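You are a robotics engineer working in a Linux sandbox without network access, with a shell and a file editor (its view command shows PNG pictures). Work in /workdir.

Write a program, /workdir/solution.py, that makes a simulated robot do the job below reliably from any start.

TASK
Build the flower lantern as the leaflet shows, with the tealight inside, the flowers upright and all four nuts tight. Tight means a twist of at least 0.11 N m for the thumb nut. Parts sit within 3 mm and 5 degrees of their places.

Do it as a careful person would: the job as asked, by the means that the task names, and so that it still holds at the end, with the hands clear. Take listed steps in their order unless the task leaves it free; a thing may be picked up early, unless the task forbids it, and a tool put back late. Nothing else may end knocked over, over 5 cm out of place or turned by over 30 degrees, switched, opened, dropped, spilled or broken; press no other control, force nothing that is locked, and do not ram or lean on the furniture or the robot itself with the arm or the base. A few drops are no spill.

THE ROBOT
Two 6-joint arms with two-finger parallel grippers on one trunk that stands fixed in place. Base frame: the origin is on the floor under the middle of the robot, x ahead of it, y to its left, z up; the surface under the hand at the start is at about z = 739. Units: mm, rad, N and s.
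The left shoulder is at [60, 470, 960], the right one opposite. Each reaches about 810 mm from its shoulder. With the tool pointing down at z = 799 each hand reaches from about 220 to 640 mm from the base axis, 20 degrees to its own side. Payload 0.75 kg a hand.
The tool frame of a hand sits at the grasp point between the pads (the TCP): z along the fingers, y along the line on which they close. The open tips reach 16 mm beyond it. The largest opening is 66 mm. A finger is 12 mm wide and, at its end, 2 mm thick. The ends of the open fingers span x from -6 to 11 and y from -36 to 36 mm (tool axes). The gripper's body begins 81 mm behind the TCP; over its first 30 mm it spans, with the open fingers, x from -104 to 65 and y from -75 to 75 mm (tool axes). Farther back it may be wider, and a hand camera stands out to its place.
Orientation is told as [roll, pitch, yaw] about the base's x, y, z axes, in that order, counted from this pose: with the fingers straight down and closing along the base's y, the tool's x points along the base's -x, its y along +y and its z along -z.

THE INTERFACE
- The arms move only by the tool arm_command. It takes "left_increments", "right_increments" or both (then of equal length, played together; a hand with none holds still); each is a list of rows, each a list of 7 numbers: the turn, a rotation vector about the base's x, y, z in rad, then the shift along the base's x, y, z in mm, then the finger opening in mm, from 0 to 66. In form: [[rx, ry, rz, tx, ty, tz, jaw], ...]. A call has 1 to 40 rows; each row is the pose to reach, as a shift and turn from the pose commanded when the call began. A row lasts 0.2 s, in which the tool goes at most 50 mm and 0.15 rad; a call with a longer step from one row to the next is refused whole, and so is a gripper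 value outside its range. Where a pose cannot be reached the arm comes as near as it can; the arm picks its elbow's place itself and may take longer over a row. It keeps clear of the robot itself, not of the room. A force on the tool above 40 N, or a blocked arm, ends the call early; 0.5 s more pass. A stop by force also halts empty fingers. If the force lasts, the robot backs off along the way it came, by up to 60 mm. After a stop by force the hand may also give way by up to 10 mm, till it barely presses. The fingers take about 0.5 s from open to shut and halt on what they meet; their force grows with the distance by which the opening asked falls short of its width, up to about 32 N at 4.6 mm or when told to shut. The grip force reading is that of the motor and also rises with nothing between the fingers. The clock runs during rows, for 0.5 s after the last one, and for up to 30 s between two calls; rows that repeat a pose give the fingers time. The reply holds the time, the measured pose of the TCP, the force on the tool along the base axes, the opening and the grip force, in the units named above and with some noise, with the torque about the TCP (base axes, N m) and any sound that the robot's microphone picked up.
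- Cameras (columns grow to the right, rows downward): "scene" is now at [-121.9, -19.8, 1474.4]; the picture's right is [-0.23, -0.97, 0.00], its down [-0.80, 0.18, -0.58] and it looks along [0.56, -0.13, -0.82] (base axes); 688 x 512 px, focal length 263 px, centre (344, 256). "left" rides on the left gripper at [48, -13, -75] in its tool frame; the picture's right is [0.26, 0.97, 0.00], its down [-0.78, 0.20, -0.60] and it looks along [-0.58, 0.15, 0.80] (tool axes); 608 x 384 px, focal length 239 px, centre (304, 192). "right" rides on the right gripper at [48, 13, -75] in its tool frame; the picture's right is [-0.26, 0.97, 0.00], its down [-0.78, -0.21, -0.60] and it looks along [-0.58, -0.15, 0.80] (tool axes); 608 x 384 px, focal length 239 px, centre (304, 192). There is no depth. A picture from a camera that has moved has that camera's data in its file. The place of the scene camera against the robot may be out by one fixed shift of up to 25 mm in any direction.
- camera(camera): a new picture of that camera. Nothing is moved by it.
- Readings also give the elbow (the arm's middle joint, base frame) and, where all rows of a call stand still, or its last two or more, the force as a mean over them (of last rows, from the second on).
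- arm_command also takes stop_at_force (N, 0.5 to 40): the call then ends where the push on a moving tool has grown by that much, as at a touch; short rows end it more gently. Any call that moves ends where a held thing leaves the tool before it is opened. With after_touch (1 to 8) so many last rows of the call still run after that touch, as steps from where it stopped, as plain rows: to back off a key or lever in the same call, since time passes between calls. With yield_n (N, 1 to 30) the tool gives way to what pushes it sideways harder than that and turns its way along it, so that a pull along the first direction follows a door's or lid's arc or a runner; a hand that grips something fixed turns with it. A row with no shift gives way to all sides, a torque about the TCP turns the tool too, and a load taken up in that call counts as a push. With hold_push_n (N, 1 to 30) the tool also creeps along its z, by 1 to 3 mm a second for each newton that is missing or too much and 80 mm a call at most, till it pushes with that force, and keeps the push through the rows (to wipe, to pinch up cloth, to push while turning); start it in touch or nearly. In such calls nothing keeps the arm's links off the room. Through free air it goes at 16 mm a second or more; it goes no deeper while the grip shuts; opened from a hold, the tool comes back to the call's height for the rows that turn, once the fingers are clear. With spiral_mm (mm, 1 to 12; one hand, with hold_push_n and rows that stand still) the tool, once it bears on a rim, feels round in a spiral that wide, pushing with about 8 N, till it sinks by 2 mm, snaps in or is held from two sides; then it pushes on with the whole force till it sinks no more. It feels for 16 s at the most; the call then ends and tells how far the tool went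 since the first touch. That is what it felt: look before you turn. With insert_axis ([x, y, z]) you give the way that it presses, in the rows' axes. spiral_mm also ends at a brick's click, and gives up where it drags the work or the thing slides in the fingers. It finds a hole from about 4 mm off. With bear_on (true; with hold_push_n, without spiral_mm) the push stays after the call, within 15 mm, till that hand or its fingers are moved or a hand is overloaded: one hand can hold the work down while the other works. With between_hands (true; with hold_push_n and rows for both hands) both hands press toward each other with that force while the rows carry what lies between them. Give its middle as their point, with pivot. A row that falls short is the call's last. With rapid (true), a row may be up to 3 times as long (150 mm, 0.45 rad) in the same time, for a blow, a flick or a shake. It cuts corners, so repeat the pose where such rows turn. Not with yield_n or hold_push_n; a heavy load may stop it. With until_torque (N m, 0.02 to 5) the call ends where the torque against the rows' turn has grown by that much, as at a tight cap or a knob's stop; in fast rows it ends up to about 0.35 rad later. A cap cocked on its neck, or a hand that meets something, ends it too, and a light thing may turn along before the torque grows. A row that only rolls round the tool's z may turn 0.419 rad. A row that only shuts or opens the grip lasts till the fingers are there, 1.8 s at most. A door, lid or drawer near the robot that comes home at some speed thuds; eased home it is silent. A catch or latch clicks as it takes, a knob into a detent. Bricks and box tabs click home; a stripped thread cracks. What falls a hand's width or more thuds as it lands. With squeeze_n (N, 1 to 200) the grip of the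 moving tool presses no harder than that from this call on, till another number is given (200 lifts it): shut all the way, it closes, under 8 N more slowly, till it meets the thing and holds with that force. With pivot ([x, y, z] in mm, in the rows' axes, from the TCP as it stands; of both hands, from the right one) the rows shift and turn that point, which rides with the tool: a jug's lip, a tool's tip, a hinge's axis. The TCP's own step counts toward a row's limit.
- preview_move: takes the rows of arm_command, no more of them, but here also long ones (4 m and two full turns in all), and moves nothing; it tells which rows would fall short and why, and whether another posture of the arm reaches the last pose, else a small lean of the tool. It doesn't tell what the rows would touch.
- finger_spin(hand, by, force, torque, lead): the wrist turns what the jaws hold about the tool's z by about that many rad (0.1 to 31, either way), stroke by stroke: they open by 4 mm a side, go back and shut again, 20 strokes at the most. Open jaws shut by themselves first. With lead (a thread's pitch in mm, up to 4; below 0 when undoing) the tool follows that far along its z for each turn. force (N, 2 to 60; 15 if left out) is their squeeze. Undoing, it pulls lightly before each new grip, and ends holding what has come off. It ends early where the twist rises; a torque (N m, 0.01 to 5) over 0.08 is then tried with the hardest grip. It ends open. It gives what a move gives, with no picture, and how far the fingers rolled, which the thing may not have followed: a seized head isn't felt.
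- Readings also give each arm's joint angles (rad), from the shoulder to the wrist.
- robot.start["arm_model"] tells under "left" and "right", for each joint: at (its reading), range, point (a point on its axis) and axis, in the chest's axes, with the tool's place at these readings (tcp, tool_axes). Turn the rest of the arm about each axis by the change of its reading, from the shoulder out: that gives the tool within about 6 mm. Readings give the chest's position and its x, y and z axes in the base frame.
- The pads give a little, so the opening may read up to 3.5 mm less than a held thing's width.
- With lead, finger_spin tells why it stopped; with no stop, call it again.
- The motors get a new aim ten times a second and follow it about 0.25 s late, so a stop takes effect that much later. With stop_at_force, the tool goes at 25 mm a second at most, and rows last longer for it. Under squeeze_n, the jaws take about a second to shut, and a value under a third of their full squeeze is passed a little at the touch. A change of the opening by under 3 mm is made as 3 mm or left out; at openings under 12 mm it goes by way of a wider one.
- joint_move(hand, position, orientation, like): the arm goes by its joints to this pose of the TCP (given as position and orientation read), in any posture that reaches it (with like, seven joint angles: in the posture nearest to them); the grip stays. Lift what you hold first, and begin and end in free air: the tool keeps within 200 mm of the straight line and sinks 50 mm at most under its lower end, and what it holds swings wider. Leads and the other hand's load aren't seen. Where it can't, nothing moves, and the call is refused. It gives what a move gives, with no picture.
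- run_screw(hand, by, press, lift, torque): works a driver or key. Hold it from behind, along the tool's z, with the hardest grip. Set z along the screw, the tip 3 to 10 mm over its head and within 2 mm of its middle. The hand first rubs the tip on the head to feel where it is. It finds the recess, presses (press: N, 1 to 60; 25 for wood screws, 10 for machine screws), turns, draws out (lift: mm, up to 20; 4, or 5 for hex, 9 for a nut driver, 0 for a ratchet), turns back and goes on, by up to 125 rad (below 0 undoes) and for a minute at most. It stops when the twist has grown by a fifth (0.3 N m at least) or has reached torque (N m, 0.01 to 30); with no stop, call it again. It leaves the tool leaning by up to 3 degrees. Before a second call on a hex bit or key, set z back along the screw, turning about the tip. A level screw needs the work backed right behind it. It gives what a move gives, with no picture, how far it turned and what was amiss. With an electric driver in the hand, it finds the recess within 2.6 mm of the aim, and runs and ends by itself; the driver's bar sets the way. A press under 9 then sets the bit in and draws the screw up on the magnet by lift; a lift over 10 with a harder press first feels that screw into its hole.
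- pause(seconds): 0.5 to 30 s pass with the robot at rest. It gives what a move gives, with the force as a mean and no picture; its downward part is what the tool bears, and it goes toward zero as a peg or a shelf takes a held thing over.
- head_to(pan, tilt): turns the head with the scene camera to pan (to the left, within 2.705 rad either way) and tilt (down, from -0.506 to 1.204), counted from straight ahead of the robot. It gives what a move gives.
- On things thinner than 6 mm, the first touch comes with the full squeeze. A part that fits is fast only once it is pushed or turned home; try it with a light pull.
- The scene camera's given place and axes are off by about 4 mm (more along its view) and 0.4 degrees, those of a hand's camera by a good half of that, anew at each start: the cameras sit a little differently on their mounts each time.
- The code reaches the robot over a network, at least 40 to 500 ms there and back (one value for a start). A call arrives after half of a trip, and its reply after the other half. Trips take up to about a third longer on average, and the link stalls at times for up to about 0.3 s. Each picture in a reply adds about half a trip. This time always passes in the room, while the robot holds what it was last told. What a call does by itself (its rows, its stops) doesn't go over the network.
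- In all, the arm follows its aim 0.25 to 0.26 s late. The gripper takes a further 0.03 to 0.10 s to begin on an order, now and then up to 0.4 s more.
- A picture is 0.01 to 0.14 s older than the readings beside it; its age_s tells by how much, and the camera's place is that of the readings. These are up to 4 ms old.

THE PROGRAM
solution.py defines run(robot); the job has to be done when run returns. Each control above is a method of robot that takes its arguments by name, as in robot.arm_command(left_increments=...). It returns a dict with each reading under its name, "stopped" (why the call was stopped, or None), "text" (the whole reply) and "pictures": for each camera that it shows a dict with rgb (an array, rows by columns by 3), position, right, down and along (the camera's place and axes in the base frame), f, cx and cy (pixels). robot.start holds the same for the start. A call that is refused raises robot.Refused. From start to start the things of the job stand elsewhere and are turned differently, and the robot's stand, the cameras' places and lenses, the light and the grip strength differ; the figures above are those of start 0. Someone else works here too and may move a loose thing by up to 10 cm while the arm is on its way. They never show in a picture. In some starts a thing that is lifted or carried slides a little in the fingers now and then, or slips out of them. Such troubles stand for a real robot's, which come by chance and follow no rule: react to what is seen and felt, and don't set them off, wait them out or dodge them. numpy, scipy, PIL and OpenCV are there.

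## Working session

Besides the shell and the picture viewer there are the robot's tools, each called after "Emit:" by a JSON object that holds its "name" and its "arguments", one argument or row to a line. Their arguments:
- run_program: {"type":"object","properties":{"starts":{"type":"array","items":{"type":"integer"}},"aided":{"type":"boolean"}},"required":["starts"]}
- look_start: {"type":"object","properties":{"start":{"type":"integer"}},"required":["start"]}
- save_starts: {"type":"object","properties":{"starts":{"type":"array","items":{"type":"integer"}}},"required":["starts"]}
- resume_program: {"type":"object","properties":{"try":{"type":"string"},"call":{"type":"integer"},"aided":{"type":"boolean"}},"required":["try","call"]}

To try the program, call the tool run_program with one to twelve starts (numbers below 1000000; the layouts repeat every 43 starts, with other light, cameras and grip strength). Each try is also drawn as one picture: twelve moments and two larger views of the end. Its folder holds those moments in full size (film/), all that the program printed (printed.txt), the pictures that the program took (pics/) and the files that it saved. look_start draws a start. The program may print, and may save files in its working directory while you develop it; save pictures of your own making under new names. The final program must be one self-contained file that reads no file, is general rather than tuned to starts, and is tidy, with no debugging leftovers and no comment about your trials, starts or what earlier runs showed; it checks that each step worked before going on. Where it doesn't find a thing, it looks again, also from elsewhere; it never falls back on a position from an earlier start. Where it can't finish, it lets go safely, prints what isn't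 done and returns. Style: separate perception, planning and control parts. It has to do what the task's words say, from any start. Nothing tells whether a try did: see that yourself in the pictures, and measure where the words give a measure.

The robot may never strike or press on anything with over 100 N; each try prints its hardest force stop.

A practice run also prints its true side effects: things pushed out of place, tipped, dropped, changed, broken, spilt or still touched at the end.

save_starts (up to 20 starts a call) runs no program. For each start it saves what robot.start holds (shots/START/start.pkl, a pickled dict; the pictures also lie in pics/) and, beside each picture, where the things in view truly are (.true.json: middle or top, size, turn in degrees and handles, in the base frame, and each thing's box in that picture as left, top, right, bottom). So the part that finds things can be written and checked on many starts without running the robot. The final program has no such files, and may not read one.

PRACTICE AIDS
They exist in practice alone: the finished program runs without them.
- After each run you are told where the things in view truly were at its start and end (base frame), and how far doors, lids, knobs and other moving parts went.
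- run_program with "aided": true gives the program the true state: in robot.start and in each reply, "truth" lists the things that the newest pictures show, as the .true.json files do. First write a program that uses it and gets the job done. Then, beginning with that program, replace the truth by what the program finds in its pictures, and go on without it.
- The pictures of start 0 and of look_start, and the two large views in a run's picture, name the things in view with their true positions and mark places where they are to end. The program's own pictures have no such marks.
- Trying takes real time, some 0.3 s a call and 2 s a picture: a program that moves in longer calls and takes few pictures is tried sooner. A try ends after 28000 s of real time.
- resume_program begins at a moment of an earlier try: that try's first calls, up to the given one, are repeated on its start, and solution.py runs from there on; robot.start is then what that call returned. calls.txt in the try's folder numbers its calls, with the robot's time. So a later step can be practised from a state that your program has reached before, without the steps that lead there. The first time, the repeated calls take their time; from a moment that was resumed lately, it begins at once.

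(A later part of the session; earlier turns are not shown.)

View /workdir/runs/043_start318/film.png

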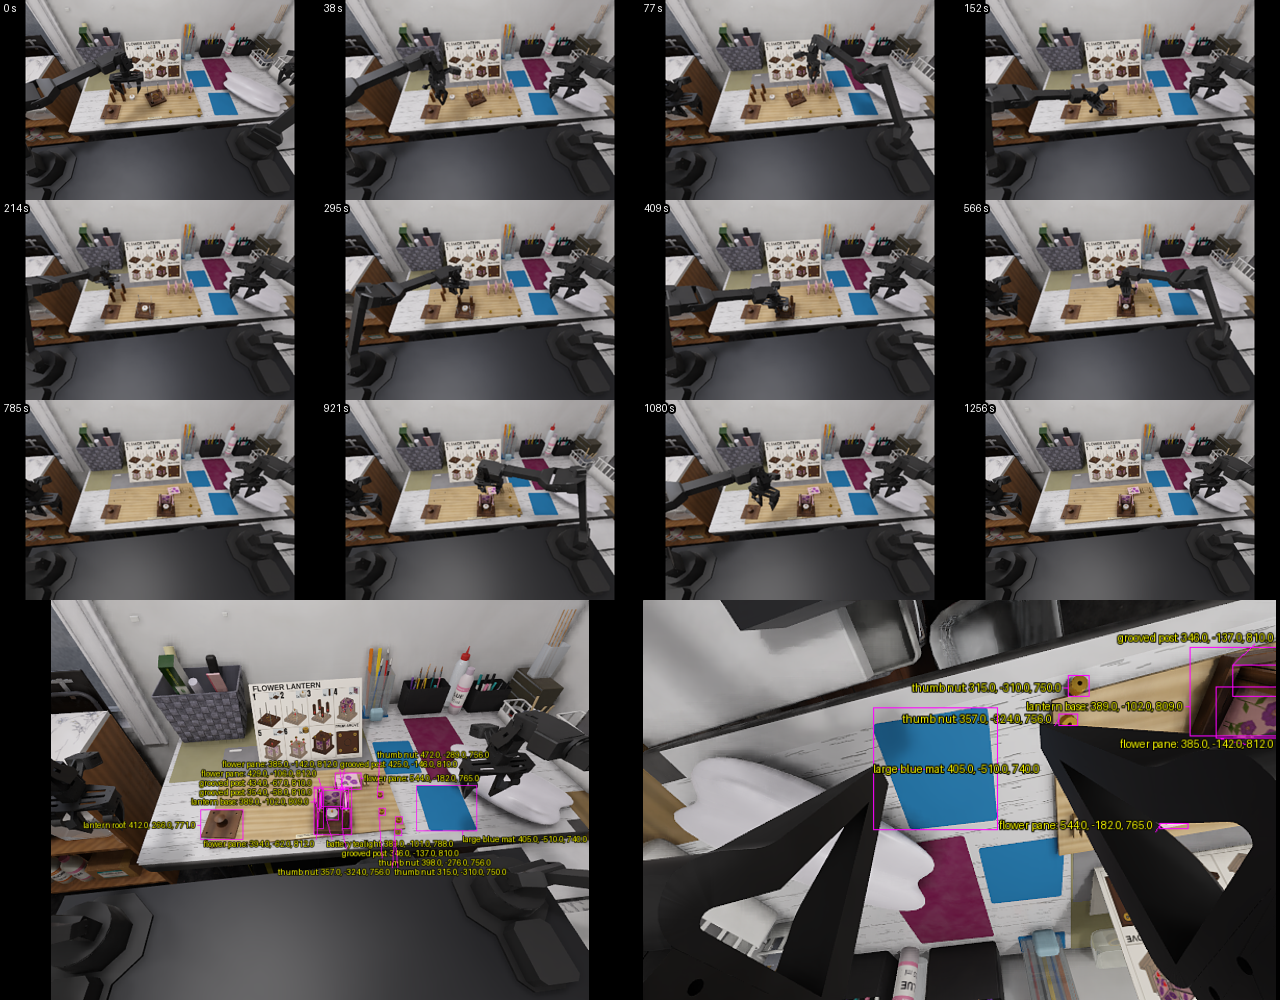

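```bash
cd /workdir; for f in $(grep -l "left the tool" runs/*/printed.txt runs/*/log.txt 2>/dev/null | sed 's#/[a-z]*.txt##' | sort -u); do echo "== $f $(grep -o 'stopped in row [0-9]* ([a-z]* hand): the held thing left' $f/printed.txt | cut -d' ' -f4 | tr '\n' ' ')"; [ -f $f/log.txt ] && grep -B14 "left the tool" $f/log.txt | grep -E "BUILD|SHIFT|gripped|held \[" | tail -3 | cut -c1-130; done; grep -n "def aloft" -A62 dev/p6_plan.py; grep -n "def bring" -B22 -A24 dev/p8_skills.py; grep -n "^LIFT\|^STAND_OFF\|^ENTRY\|^PANE\b\|^PANE \|^RACK\|^PANE_" -A2 dev/p[0-9]*.py
```

```text
== runs/028_start3 5 
== runs/031_start78 24 
 792 1191    held [ 0.9  0.2 -1.6  0.9 -1.5  2.8] 0.55 159
 797 1207    held [-1.3 -0.2  2.5 -0.3  0.9  2.1] 0.59 162
 805 1217    held [ 0.  -0.3 -4.   0.6 -0.2 -0.5] 0.64 156
== runs/034_start132 
 306  454    held [ 0.3  0.1 -0.6 -0.7  1.3 -0.6] 0.80 174
 316  468    held [ 0.   0.1 -0.2  0.1  1.2 -2.7] 0.66 168
== runs/034_start46 3 
 346  523    held [-0.   0.1 -0.  -0.4  0.2 -5.6] 0.27 180
 360  541    held [-1.2 -0.2 -3.8 -0.3  1.5 -0.6] 0.90 168
== runs/034_start55 5 
 180  271 SHIFT nut (340.3 -258.8 761.4 yaw -73.7 tilt 87.7) -> (341.8 -268.2 753.3 yaw 0.4 tilt 0.0) right -70 5.2
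 187  286    gripped [-0.  -0.6 -0.2 -3.5 -3.9 -9.7] 0.82 170
 189  288    held [-0.3  0.2  0.9  3.8 -2.3 15.2] 0.75 176
== runs/034_start59 
 245  361    held [ 0.1 -0.  -0.1  0.3  3.7  3.3] 0.88 183
 262  381    held [ 0.4  0.4  2.  -0.1  0.1 -0.8] 0.29 177
== runs/035_start13 3 
 580  764 BUILD nut (458.8 -328.3 751.5 yaw 14.9 tilt 0.0) seat 1 right 0
 592  779    gripped [-0.2 -0.  -0.  -0.5  4.  -0. ] 0.93 165
 594  781    held [-0.1 -0.1  0.4  0.1  1.8  1.2] 0.95 162
== runs/035_start14 5 
 785 1097    held [ 0.1 -0.  -0.3  0.3  0.1  5.6] 0.74 182
 791 1104 BUILD nut (563.2 326.8 751.5 yaw -90.3 tilt 0.0) seat 1 left 0
 803 1118    gripped [-0.  -0.1 -0.1 -0.3  6.8  0.7] 0.96 171
== runs/035_start21 5 
 726 1100 BUILD nut (238.3 -169.7 750.6 yaw 29.6 tilt 0.1) seat 1 right 0
 734 1117    gripped [-0.2  0.1  0.3 -1.   8.1  0.1] 0.81 168
== runs/035_start27 5 
  62   97 SHIFT nut (330.8 11.1 744.6 yaw -0.0 tilt 0.8) -> (303.9 -330.1 733.5 yaw -0.0 tilt 0.0) right 0 4.9
  69  137    gripped [-0.2  0.3 -0.2 -0.4  4.6 -0.2] 0.89 183
  71  140    held [ 0.  -0.  -0.1 -0.2  1.4 -1.7] 0.95 183
== runs/036_start39 4 
 671  865 BUILD nut (395.4 98.9 751.3 yaw 0.0 tilt 1.0) seat 1 left 0
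 682  880    gripped [-0.  -0.3  0.1  1.1  6.   0.4] 0.98 183
 684  881    held [-0.2  0.1  0.5 -0.3  2.1  0.1] 1.00 183
== runs/038_start87 
 486  668    held [-2.  -0.  -1.8 -0.8  1.5  0. ] 1.00 168
 492  679    held [-0.4 -0.   0.8 -0.5  1.6  0.1] 0.95 171
 499  685    held [ 0.1 -0.1  0.4 -0.6  1.4  0.1] 0.84 174
== runs/039_start238 5 32 
 884 1163 BUILD nut (231.0 -320.3 747.8 yaw -0.0 tilt 3.3) seat 2 right 0
 891 1177    gripped [-0.7  0.   0.3 -0.2  7.2  0.5] 0.85 189
 893 1179    held [ 0.6 -0.  10.7  0.2  0.8 -0. ] 0.82 84
== runs/040_start308 6 
== runs/043_start313 5 
== runs/043_start318 7 
== runs/043_start319 6 
307:    def aloft(self, side, T, load):
308-        """T raised till the hand and load, points in its frame, are over all on the bench."""
309-        lowest = apply(T, np.vstack([hand_model(round(FULL_OPENING))[1], load]))[:, 2].min()
310-        return self.drawn_in(side, raised(T, max(0, self.bench.ceiling() - lowest)))
311-
312-    def drawn_in(self, side, T):
313-        """T shifted toward the shoulder as far as the arm's reach needs."""
314-        inward = unit((self.shoulder(side) - wrists(T)) * [1, 1, 0])
315-        while self.stretch(side, wrists(T)) > WRIST_REACH + 4:
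316-            T = shifted(T, 2 * inward)
317-        return T
318-
319-    def way(self, side, start, goal, load):
320-        """Tool poses that lead from start to goal: up, across and down, unless it is near."""
321-        step = difference(goal, start)
322-        if np.hypot(*step[:2]) < 12 and np.linalg.norm(step[3:]) < 0.12:
323-            return between(start, goal)
324-        kinematics = self.kinematics[side]
325-        up, over = (self.aloft(side, T, load) for T in (start, goal))
326-        a, b = (kinematics.reading_for(T) for T in (up, over))
327-        across = [self.aloft(side, kinematics.true_tool(q), load) for q in np.linspace(a, b, 2 + int(abs(b - a).max() / 0.15))]
328-        return between(start, up) + across[1:] + between(over, goal)
329-
330-
331-# ======================================================================================
332-# Planning: where the lantern stands
333-# ======================================================================================
334-
335-class Sites:
336-    """The arms reach over the lantern only on some of the board. This plans, on a grid of shifts
337-    from its present place, where it stands for each of the leaflet's steps that are left."""
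338-
339-    GRID = 20.0
340-    SHIFT_COST = 3.0        # of moving the lantern or another part
341-    OUT_OF_REACH = 70.0     # the cost of a seat that has to be filled with the lantern elsewhere
342-    PASSING, STANDING = 16.0, 45.0  # the room that it needs from loose parts
343-
344-    def __init__(self, planner, stay=True):
345-        self.planner, self.bench = planner, planner.bench
346-        self.base = self.bench.base.pose
347-        shifts = box(np.arange(-300, 301, self.GRID), np.arange(-600, 601, self.GRID), (0,))
348-        self.shifts = shifts[np.argsort(np.linalg.norm(shifts, axis=1))]
349-        room = np.minimum(-self.bench.beyond_edge(self.base[:3, 3] + self.shifts) - 62,
350-                          np.min([self.gaps(part.skin[::9], True) for part in self.bench.racks + self.bench.loose(PANE)], 0) - 20)
351-        allowed = room >= min(0, room[0] - 2)
352-        self.shifts, self.cramped = self.shifts[allowed], -0.2 * room[allowed].clip(max=0)
353-        self.cramped += 100 * (not stay) * (np.linalg.norm(self.shifts, axis=1) < 50)
354-        self.margin = 7.0 * self.shifts.any(1)  # a move doesn't end exactly where it should
355-        self.gap_to = {part: self.gaps(part.skin[::5], part.shape is POST) for part in self.bench.loose() if part.shape not in (BASE, PANE)}
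356-        self.clearing = {part: self.SHIFT_COST * (50 if not any(planner.takes(part)) else 2 if part.shape.turns else 1)
357-                         for part in self.gap_to}
358-        self.costs = {shape: self.step_costs(shape) for shape in steps_from(self.bench.due())}
359-        self.routes = self.plan()
360-        self.next_route = self.routes[self.bench.due()]
361-
362-    def gaps(self, points, swinging=False):
363-        """How far the nearest of the points lies outside the base's outline, at each shift."""
364-        tree, shifts = KDTree(apply(inverse(self.base), points)[:, :2]), (self.shifts @ self.base[:3, :3])[:, :2]
365-        gaps = tree.query(shifts, p=np.inf)[0] - BASE_SIDE / 2
366-        return np.minimum(gaps, tree.query(shifts)[0] - BASE.radius + 10) if swinging else gaps
367-
368-    def filling_costs(self, side, shape, seat, grip, lantern):
369-        """The cost of filling a seat, at each shift."""
286-        """The tool's pose with the held part at a height over its seat."""
287-        base = self.bench.base.pose
288-        return pose(apply(base, self.goal[:3, 3] + UP * height), rot_z(yaw_of(base)) @ self.goal[:3, :3]) @ inverse(self.held)
289-
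290-    def inspect(self, shape, seat, grip):
291-        """Finds the lantern with the empty hand, from where it is going to build in a part."""
292-        self.arm.jaw = FULL_OPENING
293-        self.travel(self.aloft(self.planner.building(self.side, shape, seat, grip.held, grip.width, self.planner.obstacles())[1]))
294-        self.look()
295-        self.locate_lantern(7.0)
296-
297-    def viewpoint(self, near):
298-        """A pose level with near from which the camera shows the lantern well."""
299-        group, best = self.bench.lantern(), (-np.inf, near)
300-        for shift in np.vstack([np.zeros(3), *(radius * ring_directions(8) for radius in (45, 90, 135))]):
301-            T = shifted(near, shift)
302-            if 800 - 3 * np.linalg.norm(shift) > best[0] and self.planner.stretch(self.side, wrists(T)) < WRIST_REACH:
303-                others = [*self.bench.others(*group, self.part), Part(self.part.shape, T @ self.held)]
304-                length = np.minimum(group_edges(group, np.eye(4), self.view.moved_to(T), others, False)[4], 3).sum()
305-                best = max(best, (min(length, 800) - 3 * np.linalg.norm(shift), T), key=lambda pair: pair[0])
306-        return best[1]
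307-
308:    def bring(self, seat):
309-        """Brings the held part near a seat and finds how the two lie."""
310-        bench, shape = self.bench, self.part.shape
311-        if shape is NUT:
312-            self.square_nut()
313-        place = self.seating(seat)
314-        if place is None:
315-            raise Trouble(f"the {shape.name} can't be built in as it is held")
316-        axes = (inverse(bench.base.pose) @ place)[:3, :3]
317-        self.goal = pose(SEATS[shape][seat][:3, 3], axes)
318-        if shape is NUT:
319-            self.goal[:3, :3] = rot_z(self.arm.postures([place @ inverse(self.held)])[0][5] + STROKE) @ axes
320-        self.travel(self.viewpoint(self.aloft(self.aim(ENTRY[shape] + 12))))
321-        self.feel_held()
322-        self.locate_lantern(4.0)
323-
324-    def hover(self, entry, offset, pivoted):
325-        """Sets the held part just over the height at which something guides it to its seat; returns the
326-        tool's pose at the touch."""
327-        arm, guided = self.arm, entry < ENTRY[self.part.shape]
328-        arm.line(self.aim(entry + 6), 25, guided)
329-        self.feel_held(pivoted)
330-        self.locate_lantern(1.5)
331-        over = shifted(self.aim(entry + 3), offset)
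332-        arm.line(over, 20, guided)
dev/p2_shapes.py:134:PANE_WIDTH, PANE_THICKNESS, PANE_HEIGHT = 68.0, 4.0, 85.0
dev/p2_shapes.py-135-ROOF_SIDE, ROOF_PLATE, KNOB_RADIUS = 112.0, 5.0, 15.0
dev/p2_shapes.py-136-NUT_RADIUS, NUT_HEIGHT, NUT_BORE, NUT_COUNTERSINK = 10.0, 11.5, 2.75, 3.5
--
dev/p2_shapes.py:180:PANE = Shape("pane", "reddish", 1.0, 2).block((PANE_WIDTH, PANE_THICKNESS, PANE_HEIGHT), colour="rosy").finish()
dev/p2_shapes.py-181-ROD_TIP = Shape("rod", "white", 0.6, 0).drum(2.3, 5, rims=False).circle(2.3, UP * 5, UP).finish()
dev/p2_shapes.py-182-BOARD = Shape("board", "tan", 8.0, 2).block(BOARD_SIZE).finish()
--
dev/p5_world.py:8:RACK = Shape("rack", "tan", 4.0, 2).block((52, 18, 13)).finish()
dev/p5_world.py-9-POST_TOP = POCKET_FLOOR + POST_HEIGHT
dev/p5_world.py-10-
--
dev/p5_world.py:20:ENTRY = {TEALIGHT: RING_TOP - BASE_TOP, POST: ROD_TOP - POCKET_FLOOR, PANE: POST_TOP - BASE_TOP,
dev/p5_world.py-21-         ROOF: ROD_TOP - POST_TOP, NUT: ROD_TOP - POST_TOP - ROOF_PLATE}
dev/p5_world.py-22-
--
dev/p6_plan.py:15:STAND_OFF = 45.0  # from where a thing is looked at before it is gripped
dev/p6_plan.py:16:LIFT = 25.0
dev/p6_plan.py-17-RELEASE = 10.0    # by how much the fingers open to let go
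dev/p6_plan.py-18-BASE_GYRATION = 50.0   # the radius at which the board's friction on the base acts
```

```bash
cd /workdir; ls; wc -l dev/p*.py; diff -q solution.py keep041/solution.py
```

```text
dev
keep036
keep038
keep039
keep040
keep041
old
pics
runs
shots
solution.py
start0
   199 dev/p1_basics.py
   203 dev/p2_shapes.py
   182 dev/p3_calib.py
   212 dev/p4_fit.py
   117 dev/p5_world.py
   247 dev/p5z_find.py
   482 dev/p6_plan.py
   174 dev/p7_arm.py
   546 dev/p8_skills.py
   201 dev/p9_task.py
    72 dev/plansim.py
     6 dev/ps.py
  2641 total
```

```bash
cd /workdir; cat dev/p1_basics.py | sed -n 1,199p
```

```text
"""Builds the flower lantern of the leaflet: tealight, posts, panes, roof and thumb nuts.

Lengths are in mm, angles in rad, poses are 4 x 4 matrices in the robot's base frame.
"""
import copy
import functools
import itertools

import cv2
import numpy as np
from scipy.sparse.csgraph import dijkstra
from scipy.spatial import ConvexHull, KDTree
from scipy.spatial.transform import Rotation

# ======================================================================================
# Geometry
# ======================================================================================

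UP = np.array([0.0, 0.0, 1.0])
SIDES = {"left": 1, "right": -1}


class Trouble(Exception):
    """A step did not work out."""


def rot(vector):
    return Rotation.from_rotvec(vector).as_matrix()


def rotvec(matrix):
    return Rotation.from_matrix(matrix).as_rotvec()


def rot_x(a):
    c, s = np.cos(a), np.sin(a)
    return np.array([[1, 0, 0], [0, c, -s], [0, s, c]])


def rot_y(a):
    c, s = np.cos(a), np.sin(a)
    return np.array([[c, 0, s], [0, 1, 0], [-s, 0, c]])


def rot_z(a):
    c, s = np.cos(a), np.sin(a)
    return np.array([[c, -s, 0], [s, c, 0], [0, 0, 1]])


def pose(position=(0, 0, 0), axes=None):
    T = np.eye(4)
    T[:3, 3] = position
    if axes is not None:
        T[:3, :3] = axes
    return T


def inverse(T):
    return pose(-T[:3, :3].T @ T[:3, 3], T[:3, :3].T)


def apply(T, points):
    return np.asarray(points, float) @ T[:3, :3].T + T[:3, 3]


def shifted(T, shift):
    return pose(T[:3, 3] + shift, T[:3, :3])


def raised(T, height):
    return shifted(T, UP * height)


def difference(to, start):
    """Shift and rotation vector, along the base axes, that lead from start to to."""
    return np.r_[to[:3, 3] - start[:3, 3], rotvec(to[:3, :3] @ start[:3, :3].T)]


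def moved(T, step):
    return pose(T[:3, 3] + step[:3], rot(step[3:]) @ T[:3, :3])


def between(a, b, spacing=15.0):
    """Poses on the straight way from a to b, b included."""
    step = difference(b, a)
    count = int(max(np.linalg.norm(step[:3]) / spacing, np.linalg.norm(step[3:]) / 0.1)) + 1
    return [moved(a, step * k / count) for k in range(1, count + 1)]


def unit(v):
    return v / np.maximum(np.linalg.norm(v, axis=-1, keepdims=True), 1e-9)


def wrap(angle, period=2 * np.pi):
    return (angle + period / 2) % period - period / 2


def yaw_of(T):
    return np.arctan2(T[1, 0] - T[0, 1], T[0, 0] + T[1, 1])


def tilt_of(T):
    return np.arccos(np.clip(T[2, 2], -1, 1))


def standing(x, y, z, yaw=0.0):
    return pose((x, y, z), rot_z(yaw))


def levelled(T):
    return standing(*T[:3, 3], yaw_of(T))


def turn_between(a, b):
    """The shortest rotation that takes direction a to direction b."""
    axis = np.cross(a, b)
    return rot(unit(axis) * np.arctan2(np.linalg.norm(axis), a @ b))


POINTING_DOWN = np.diag([-1.0, 1.0, -1.0])


def tool_axes(roll, pitch, yaw):
    return rot_z(yaw) @ rot_y(pitch) @ rot_x(roll) @ POINTING_DOWN


class Kinematics:
    """One arm's linkage, and how its true posture and camera differ from the readings."""

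    UPPER_ARM = np.array([59.55, 0.0, 300.0])
    FOREARM = 300.0
    HAND = 199.7
    WRIST_TO_TOOL = np.array([[0, 0, 1.0], [0, 1, 0], [-1, 0, 0]])
    # Spread of the errors: joint offsets, sag of the joints, shift and turn of the camera in its own axes.
    ERROR_SPREAD = np.array([0.02, 0.01, 0.01, 0.05, 0.04, 0.05,
                             1e-5, 0.003, 0.003, 0.005, 0.003, 1e-5,
                             1.4, 1.4, 4.0, 0.004, 0.004, 0.004])

    def __init__(self, shoulder, mount):
        self.shoulder = np.asarray(shoulder, float)
        self.mount = mount
        self.errors = np.zeros(len(self.ERROR_SPREAD))
        self.stand = np.eye(4)  # the robot's frame in one that is truly level

    def links(self, q):
        """Elbow, wrist, the six joint axes and the tool's pose."""
        R = rot_z(q[0]) @ rot_y(q[1])
        elbow = self.shoulder + R @ self.UPPER_ARM
        fore = R @ rot_y(q[2] - np.pi / 2)
        wrist = elbow + fore[:, 0] * self.FOREARM
        hand = fore @ rot_x(q[3]) @ rot_y(q[4])
        axes = np.array([UP, R[:, 1], R[:, 1], fore[:, 0], hand[:, 1], hand[:, 0]])
        return elbow, wrist, axes, pose(wrist + hand[:, 0] * self.HAND, hand @ rot_x(q[5]) @ self.WRIST_TO_TOOL)

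    def forward(self, q):
        return self.links(q)[3]

    def jacobian(self, q, point=None):
        elbow, wrist, axes, T = self.links(q)
        pivots = np.array([self.shoulder, self.shoulder, elbow, wrist, wrist, wrist])
        return np.vstack([np.cross(axes, (T[:3, 3] if point is None else point) - pivots).T, axes.T])

    def solve(self, T):
        """Joint angles with the elbow up, or None beyond the arm's reach."""
        w = T[:3, 3] - T[:3, 2] * self.HAND - self.shoulder
        out, distance, upper = np.hypot(w[0], w[1]), np.linalg.norm(w), np.linalg.norm(self.UPPER_ARM)
        cosine = (upper ** 2 + distance ** 2 - self.FOREARM ** 2) / (2 * upper * distance)
        if abs(cosine) > 1:
            return None
        lean = np.arctan2(out, w[2]) - np.arccos(cosine)
        fore = np.arctan2(out - upper * np.sin(lean), w[2] - upper * np.cos(lean))
        waist, shoulder = np.arctan2(w[1], w[0]), lean - np.arctan2(self.UPPER_ARM[0], self.UPPER_ARM[2])
        W = (rot_z(waist) @ rot_y(fore - np.pi / 2)).T @ T[:3, :3] @ self.WRIST_TO_TOOL.T
        return np.array([waist, shoulder, fore - shoulder, np.arctan2(W[1, 0], -W[2, 0]),
                         np.arccos(np.clip(W[0, 0], -1, 1)), np.arctan2(W[0, 1], W[0, 2])])

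    def weight_arms(self, q):
        """Lever of the hand's weight about each joint, in forearm lengths."""
        T = self.forward(q)
        return -self.jacobian(q, T[:3, 3] - 130 * T[:3, 2])[2] / self.FOREARM

    def deviation(self, q, errors=None):
        """True minus read joint angles."""
        errors = self.errors if errors is None else errors
        return errors[:6] + errors[6:12] * self.weight_arms(q)

    def camera_in_tool(self, errors=None):
        return self.mount @ moved(np.eye(4), (self.errors if errors is None else errors)[12:])

    def true_tool(self, q, errors=None):
        return self.stand @ self.forward(q + self.deviation(q, errors))

    def true_camera(self, q, errors=None):
        return self.true_tool(q, errors) @ self.camera_in_tool(errors)

    def reading_for(self, T):
        """The joint readings at which the tool truly is at T, or None."""
        q = self.solve(inverse(self.stand) @ T)
        return None if q is None else q - self.deviation(q - self.errors[:6])
```

```bash
cd /workdir; sed -n 1,250p dev/p6_plan.py
```

```text
# ======================================================================================
# Planning: hands, grips, places and ways
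# ======================================================================================

HAND_BLOCKS = (box((-25, 25), (-75, 75), (-100, -73)),     # the fingers' rail
               box((40, 65), (-33, 33), (-115, -72)),      # the camera
               box((-110, 65), (-28, 28), (-140, -93)),    # the brackets
               box((-35, 35), (-35, 35), (-240, -100)))    # the wrist
LEAST_JOINTS = np.array([-2.0, -1.6, 0.1, -2.6, 0.2, -2.9])
MOST_JOINTS = np.array([2.0, 1.215, 2.9, 2.6, 2.1, 2.9])
WRIST_REACH = 592.0
DECK_FRONT, DECK_TOP = 194.0, 836.0  # the platform on which the arms stand, with a margin
STAND_OFF = 45.0  # from where a thing is looked at before it is gripped
LIFT = 25.0
RELEASE = 10.0    # by how much the fingers open to let go
BASE_GYRATION = 50.0   # the radius at which the board's friction on the base acts
TIPPING_HEIGHT = 100.0  # pulled above it, the lantern tips unless the pads face the way that it goes


@functools.lru_cache
def hand_model(opening):
    """The planes of the hand's convex pieces, and points along their edges."""
    fingers = [finger_corners(opening, sign) for sign in (-1, 1)]
    halfway = [np.unique((corners[:, None] + corners).reshape(-1, 3) / 2, axis=0) for corners in HAND_BLOCKS]
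    return [convex(corners) for corners in (*fingers, *HAND_BLOCKS)], np.vstack(fingers + halfway)


class Grip:
    """A way to hold a shape: the tool's pose in the shape's frame, and the width between the pads."""

    def __init__(self, point, in_tool, width, tilt, yaw=0.0, gap=9.0):
        self.tool = pose(point, tool_axes(0, -tilt, yaw)) @ pose(-np.array(in_tool, float))
        self.held = inverse(self.tool)
        self.point, self.width, self.tilt = point, width, tilt
        self.opening = min(FULL_OPENING, width + 2 * gap)


def tilts(least, most):
    return np.radians([t for t in (*range(-90, -10, 10), *range(-10, 30, 5), *range(30, 91, 10)) if least <= t <= most])


GRIPS = {
    POST: [Grip(UP * (POST_HEIGHT - 15), (2, 0, 4 if abs(t) < 0.65 else 11), POST_WIDTH, t) for t in tilts(-60, 60)],
    PANE: [Grip(UP * (PANE_HEIGHT - 12), (2, 0, 2 if abs(t) < 0.3 else 7), PANE_THICKNESS, t) for t in tilts(-30, 30)],
    ROOF: [Grip(UP * 22, (1, 0, 6), 2 * KNOB_RADIUS, t, yaw) for t in tilts(0, 30) for yaw in np.arange(4) * np.pi / 8],
    NUT: [Grip(UP * NUT_HEIGHT / 2, (0, 0, 12.5), 2 * NUT_RADIUS, t, gap=7) for t in (*tilts(-80, 60), *wrap(tilts(-80, 60) + np.pi))],
    TEALIGHT: [Grip(UP * 15, (1.5, 0, 11), 2 * TEALIGHT_RADIUS, t) for t in tilts(-90, 90)],
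}
MOST_TILT = {TEALIGHT: 0.1, POST: 0.6, PANE: 0.6, ROOF: 0.6, NUT: 0.0}
BUILDING_GRIPS = {shape: [grip for grip in grips if abs(grip.tilt) <= MOST_TILT[shape]] for shape, grips in GRIPS.items()}


def as_released(shape, held):
    """The pose, over its place on the board, in which a held part is let go: a round one that is held at
    a steep angle is left to tip onto its foot or, where the hand can't lean that far, laid on its side or head."""
    tilt = np.arctan2(-held[2, 0], -held[2, 2])
    if shape.turns or abs(tilt) < 0.6:
        return np.eye(4)
    least = abs(tilt) - 0.78
    turn = max(least, min(abs(tilt) - 0.45, 0.6)) if least < 0.86 else max(least + 0.08, np.pi / 2) if least < 1.85 else np.pi
    return grounded(shape, shape.middle, rot_y(-np.sign(tilt) * turn), 0)


def grounded(shape, middle, axes, ground):
    """The pose of a shape that touches the ground with these axes, under the point middle."""
    return pose([*(middle - axes @ shape.middle)[:2], resting(shape, axes, ground)], axes)


def at_rest(part, ground):
    """The pose to which a part tips when it is let go."""
    axis = part.pose[:3, 2]
    nearest = np.sign(axis[2]) * UP if abs(axis[2]) > 0.5 else unit(axis * [1, 1, 0])
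    return grounded(part.shape, part.middle, turn_between(axis, nearest) @ part.pose[:3, :3], ground)


def trailing(T, grip, step):
    """The pose of the base at T once it has been dragged by step; held by a round rod, it swings into line."""
    for _ in range(8):
        swing = np.cross(T[:3, :3] @ grip.point, step / 8)[2] / BASE_GYRATION ** 2 if grip.width == ROD_WIDTH else 0.0
        T = standing(*(T[:3, 3] + step / 8), yaw_of(T) + swing)
    return T


def meets_deck(T, opening):
    points = apply(T, hand_model(round(opening))[1])
    return ((points[:, 0] < DECK_FRONT) & (points[:, 2] < DECK_TOP)).any()


def backed(T, distance):
    return T @ pose((0, 0, -distance))


def wrists(tools):
    return tools[..., :3, 3] - Kinematics.HAND * tools[..., :3, 2]


def stretch_cost(distance, limit=WRIST_REACH):
    return np.where(distance < limit, (np.maximum(distance - 545, 0) / 25) ** 2, np.inf)


def lean_cost(tools):
    lean = np.arccos(np.clip(-tools[..., 2, 2], -1, 1))
    return np.where(lean < 1.1, (lean / 0.4) ** 2, np.inf)


class Planner:
    """Chooses hands, grips, places and ways; a cost of infinity stands for impossible."""

    def __init__(self, bench, kinematics):
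        self.bench, self.kinematics = bench, kinematics

    def shoulder(self, side):
        return apply(self.kinematics[side].stand, self.kinematics[side].shoulder)

    def stretch(self, side, points):
        return np.linalg.norm(points - self.shoulder(side), axis=-1)

    def obstacles(self, *without):
        return np.vstack([part.skin for part in self.bench.others(*without)])

    def clearance(self, T, opening, obstacles):
        """How far the hand at T stays from the obstacles' points, the ground and the leaflet."""
        solids, corners = hand_model(round(opening))
        corners = apply(T, corners)
        on_board = apply(inverse(self.bench.board), corners)
        behind = BOARD_SIZE[0] / 2 + 45 + 0.5 * on_board[:, 2].clip(0) - on_board[:, 0]
        least = min(behind.min(), 3 * self.bench.height_over_ground(corners).min())
        points = obstacles[(obstacles > corners.min(0) - [20, 20, 0.5]).all(1) & (obstacles < corners.max(0) + 20).all(1)]
        if len(points):
            points = apply(inverse(T), points)
            least = min(least, *(outside_by(planes, points).min() for planes in solids))
        return least

    def posture_cost(self, side, T, opening):
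        """The hand has to be clear of the deck both where it is and where the robot reads it to be."""
        q = self.kinematics[side].reading_for(T)
        if q is None or (q < LEAST_JOINTS).any() or (q > MOST_JOINTS).any():
            return np.inf
        if meets_deck(raised(T, 4), opening) or meets_deck(self.kinematics[side].forward(q), opening):
            return np.inf
        return 0.15 * q[5] ** 2 + 0.3 * q[3] ** 2 + (max(q[1] - 1.12, 0) / 0.02) ** 2 + (max(0.35 - q[4], 0) / 0.05) ** 2

    def rough_costs(self, side, tools, shifts, back):
        """The cost of reaching the tool poses, also shifted by each of the shifts and backed by back."""
        points = [wrists(tools), wrists(backed(tools, back)), *(wrists(tools) + shift for shift in shifts)]
        return stretch_cost(self.stretch(side, np.array(points)).max(0)) + lean_cost(tools)

    def best_tool(self, side, tools, shifts, opening, obstacles, back=0.0):
        """The cost of the cheapest of the tool poses, and that pose."""
        costs, best = self.rough_costs(side, tools, shifts, back), (np.inf, None)
        for k in np.argsort(costs):
            if costs[k] >= best[0]:
                break
            way = (tools[k], backed(tools[k], back), shifted(tools[k], shifts[-1]))
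            cost = costs[k] + max(self.posture_cost(side, T, opening) for T in way)
            if cost < best[0]:
                room = min(self.clearance(backed(tools[k], d), opening, obstacles) for d in {0, back / 2, back})
                cost += (6 / room) ** 2 if room > 1.5 else np.inf
                if cost < best[0]:
                    best = cost, tools[k]
        return best

    def taking(self, side, part, grip, obstacles):
        """The cost of taking a part with a grip, and the tool's pose for it."""
        sunk = min(0, self.bench.height_over_ground(part.skin).min())  # the two cameras don't quite agree on heights
        tools = raised(part.pose, -sunk) @ symmetries(part.shape) @ grip.tool
        cost, tool = self.best_tool(side, tools, [LIFT * UP], grip.opening, obstacles, STAND_OFF)
        return cost, None if tool is None else raised(tool, sunk)

    def putting(self, side, shape, places, held, width, obstacles, lift=LIFT):
        """The cost of putting a shape, at held in the tool's frame, on the best of the places."""
        released = as_released(shape, held)
        tools = np.vstack([place @ symmetries(shape, True) @ released @ inverse(held) for place in places])
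        if tilt_of(released) > 1:  # laid crosswise, so that the wrist can roll to either of its ends
            tools = tools[abs(tools[:, :2, 1] @ unit((places[0][:3, 3] - self.shoulder(side))[:2])) > 0.55]
        return self.best_tool(side, tools, [lift * UP], width + RELEASE, obstacles)

    def building(self, side, shape, seat, held, width, obstacles):
        """The cost of filling a seat, and the tool's pose there."""
        return self.putting(side, shape, [self.bench.seat_pose(shape, seat)], held, width, obstacles, ENTRY[shape] + 12)

    def building_options(self, shape):
        """For each open seat, the hardest first, the (cost, side, grip) with which it can be filled."""
        obstacles, options = self.obstacles(), {}
        for seat in self.bench.open_seats(shape):
            ways = [(self.building(side, shape, seat, grip.held, grip.width, obstacles)[0], side, grip)
                    for side in SIDES for grip in BUILDING_GRIPS[shape]]
            options[seat] = sorted((way for way in ways if way[0] < np.inf), key=lambda way: way[0])
        return dict(sorted(options.items(), key=lambda item: -item[1][0][0] if item[1] else 0))

    def direct(self, parts, ways):
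        """The cheapest (part, side, grip) that takes one of the parts in one of the ways, or None."""
        best = np.inf, None
        for part in parts:
            obstacles = self.obstacles(part)
            for cost, side, grip in ways:
                if cost < best[0]:
                    cost += self.taking(side, part, grip, obstacles)[0]
                    if cost < best[0]:
                        best = cost, (part, side, grip)
        return best[1]

    def spots(self, shape, points, avoided=()):
        """Places for a shape that are clear of the points, and the cost of their crowding, which is high among
        the avoided points. The roof lies square to the board; round things may also stand just beside it."""
        bench = self.bench
        places = box(np.arange(-135, 136, 15), np.arange(-300, 301, 15), (0,))
        if not shape.turns:
            beside = BOARD_SIZE[1] / 2 + shape.radius + 30
            places = np.vstack([places, box(np.arange(-120, 61, 15), (-beside, beside), (-BOARD_SIZE[2],))])
        size, norm = (ROOF_SIDE / 2, np.inf) if shape is ROOF else (shape.radius, 2)
        room, tall_room, later_room = (KDTree(apply(inverse(bench.board), p)[:, :2]).query(places[:, :2], p=norm)[0] - size
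                                       for p in (points, points[points[:, 2] > bench.level + 60], np.reshape(avoided, (-1, 3))))
        off_board, places = places[:, 2] < 0, apply(bench.board, places)
        borne = off_board | (bench.beyond_edge(places) < -min(size + 4.5, 30))
        free = borne & (room > np.clip(room[borne].max() - 4, 4, 12))
        costs = (20 / room.clip(1)) ** 2 + (70 / (tall_room + size).clip(1)) ** 2 + 10 * (later_room < 12) + 2 * off_board
        return places[free], costs[free]

    def reach_costs(self, side, places, shape, held, limit):
        """Roughly the cost of having a part at the places, with the hand leaning the best way."""
        tool = as_released(shape, held) @ inverse(held)
        wrist, away = wrists(tool), places - self.shoulder(side)
        distance = np.hypot(np.hypot(away[:, 0], away[:, 1]) - np.hypot(*wrist[:2]), away[:, 2] + wrist[2] + LIFT)
        return stretch_cost(distance, limit) + lean_cost(tool)

    def setting_down(self, part, holds, users, reserved=np.zeros((0, 3)), avoided=()):
        """The cheapest (cost, index of the hold, place) to set a part down from one of the holds
        (cost, side, held, width), if possible where one of the users (side, grip) can take it."""
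        shape, obstacles, best = part.shape, self.obstacles(part), (np.inf, None, None)
        places, crowding = self.spots(shape, np.vstack([obstacles, reserved]), avoided)
        later = np.min([self.reach_costs(side, places, shape, grip.held, np.inf) for side, grip in users], 0)
        costs = np.array([cost + self.reach_costs(side, places, shape, held, WRIST_REACH) for cost, side, held, _ in holds])
        yaws = yaw_of(self.bench.board) + np.arange(4 if shape is POST else 1) * np.pi / 8
        for k in np.argsort(costs.min(0) + crowding + later)[:80]:
            if costs[:, k].min() + crowding[k] + later[k] >= best[0] - 2:
                break
            for index, yaw in itertools.product(np.argsort(costs[:, k])[:4], yaws):
                cost, side, held, width = holds[index]
                there = Part(shape, standing(*places[k], yaw))
                cost += crowding[k] + self.putting(side, shape, [there.pose], held, width, obstacles)[0]
                if cost < best[0]:
                    cost += min(later[k] + 15, *(self.taking(user, there, grip, obstacles)[0] for user, grip in users))
                    best = min(best, (cost, index, there.pose), key=lambda plan: plan[0])
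        return best

    def takes(self, part, *without):
        """The (cost, side, grip) with which a part can be taken, were some others not there."""
```

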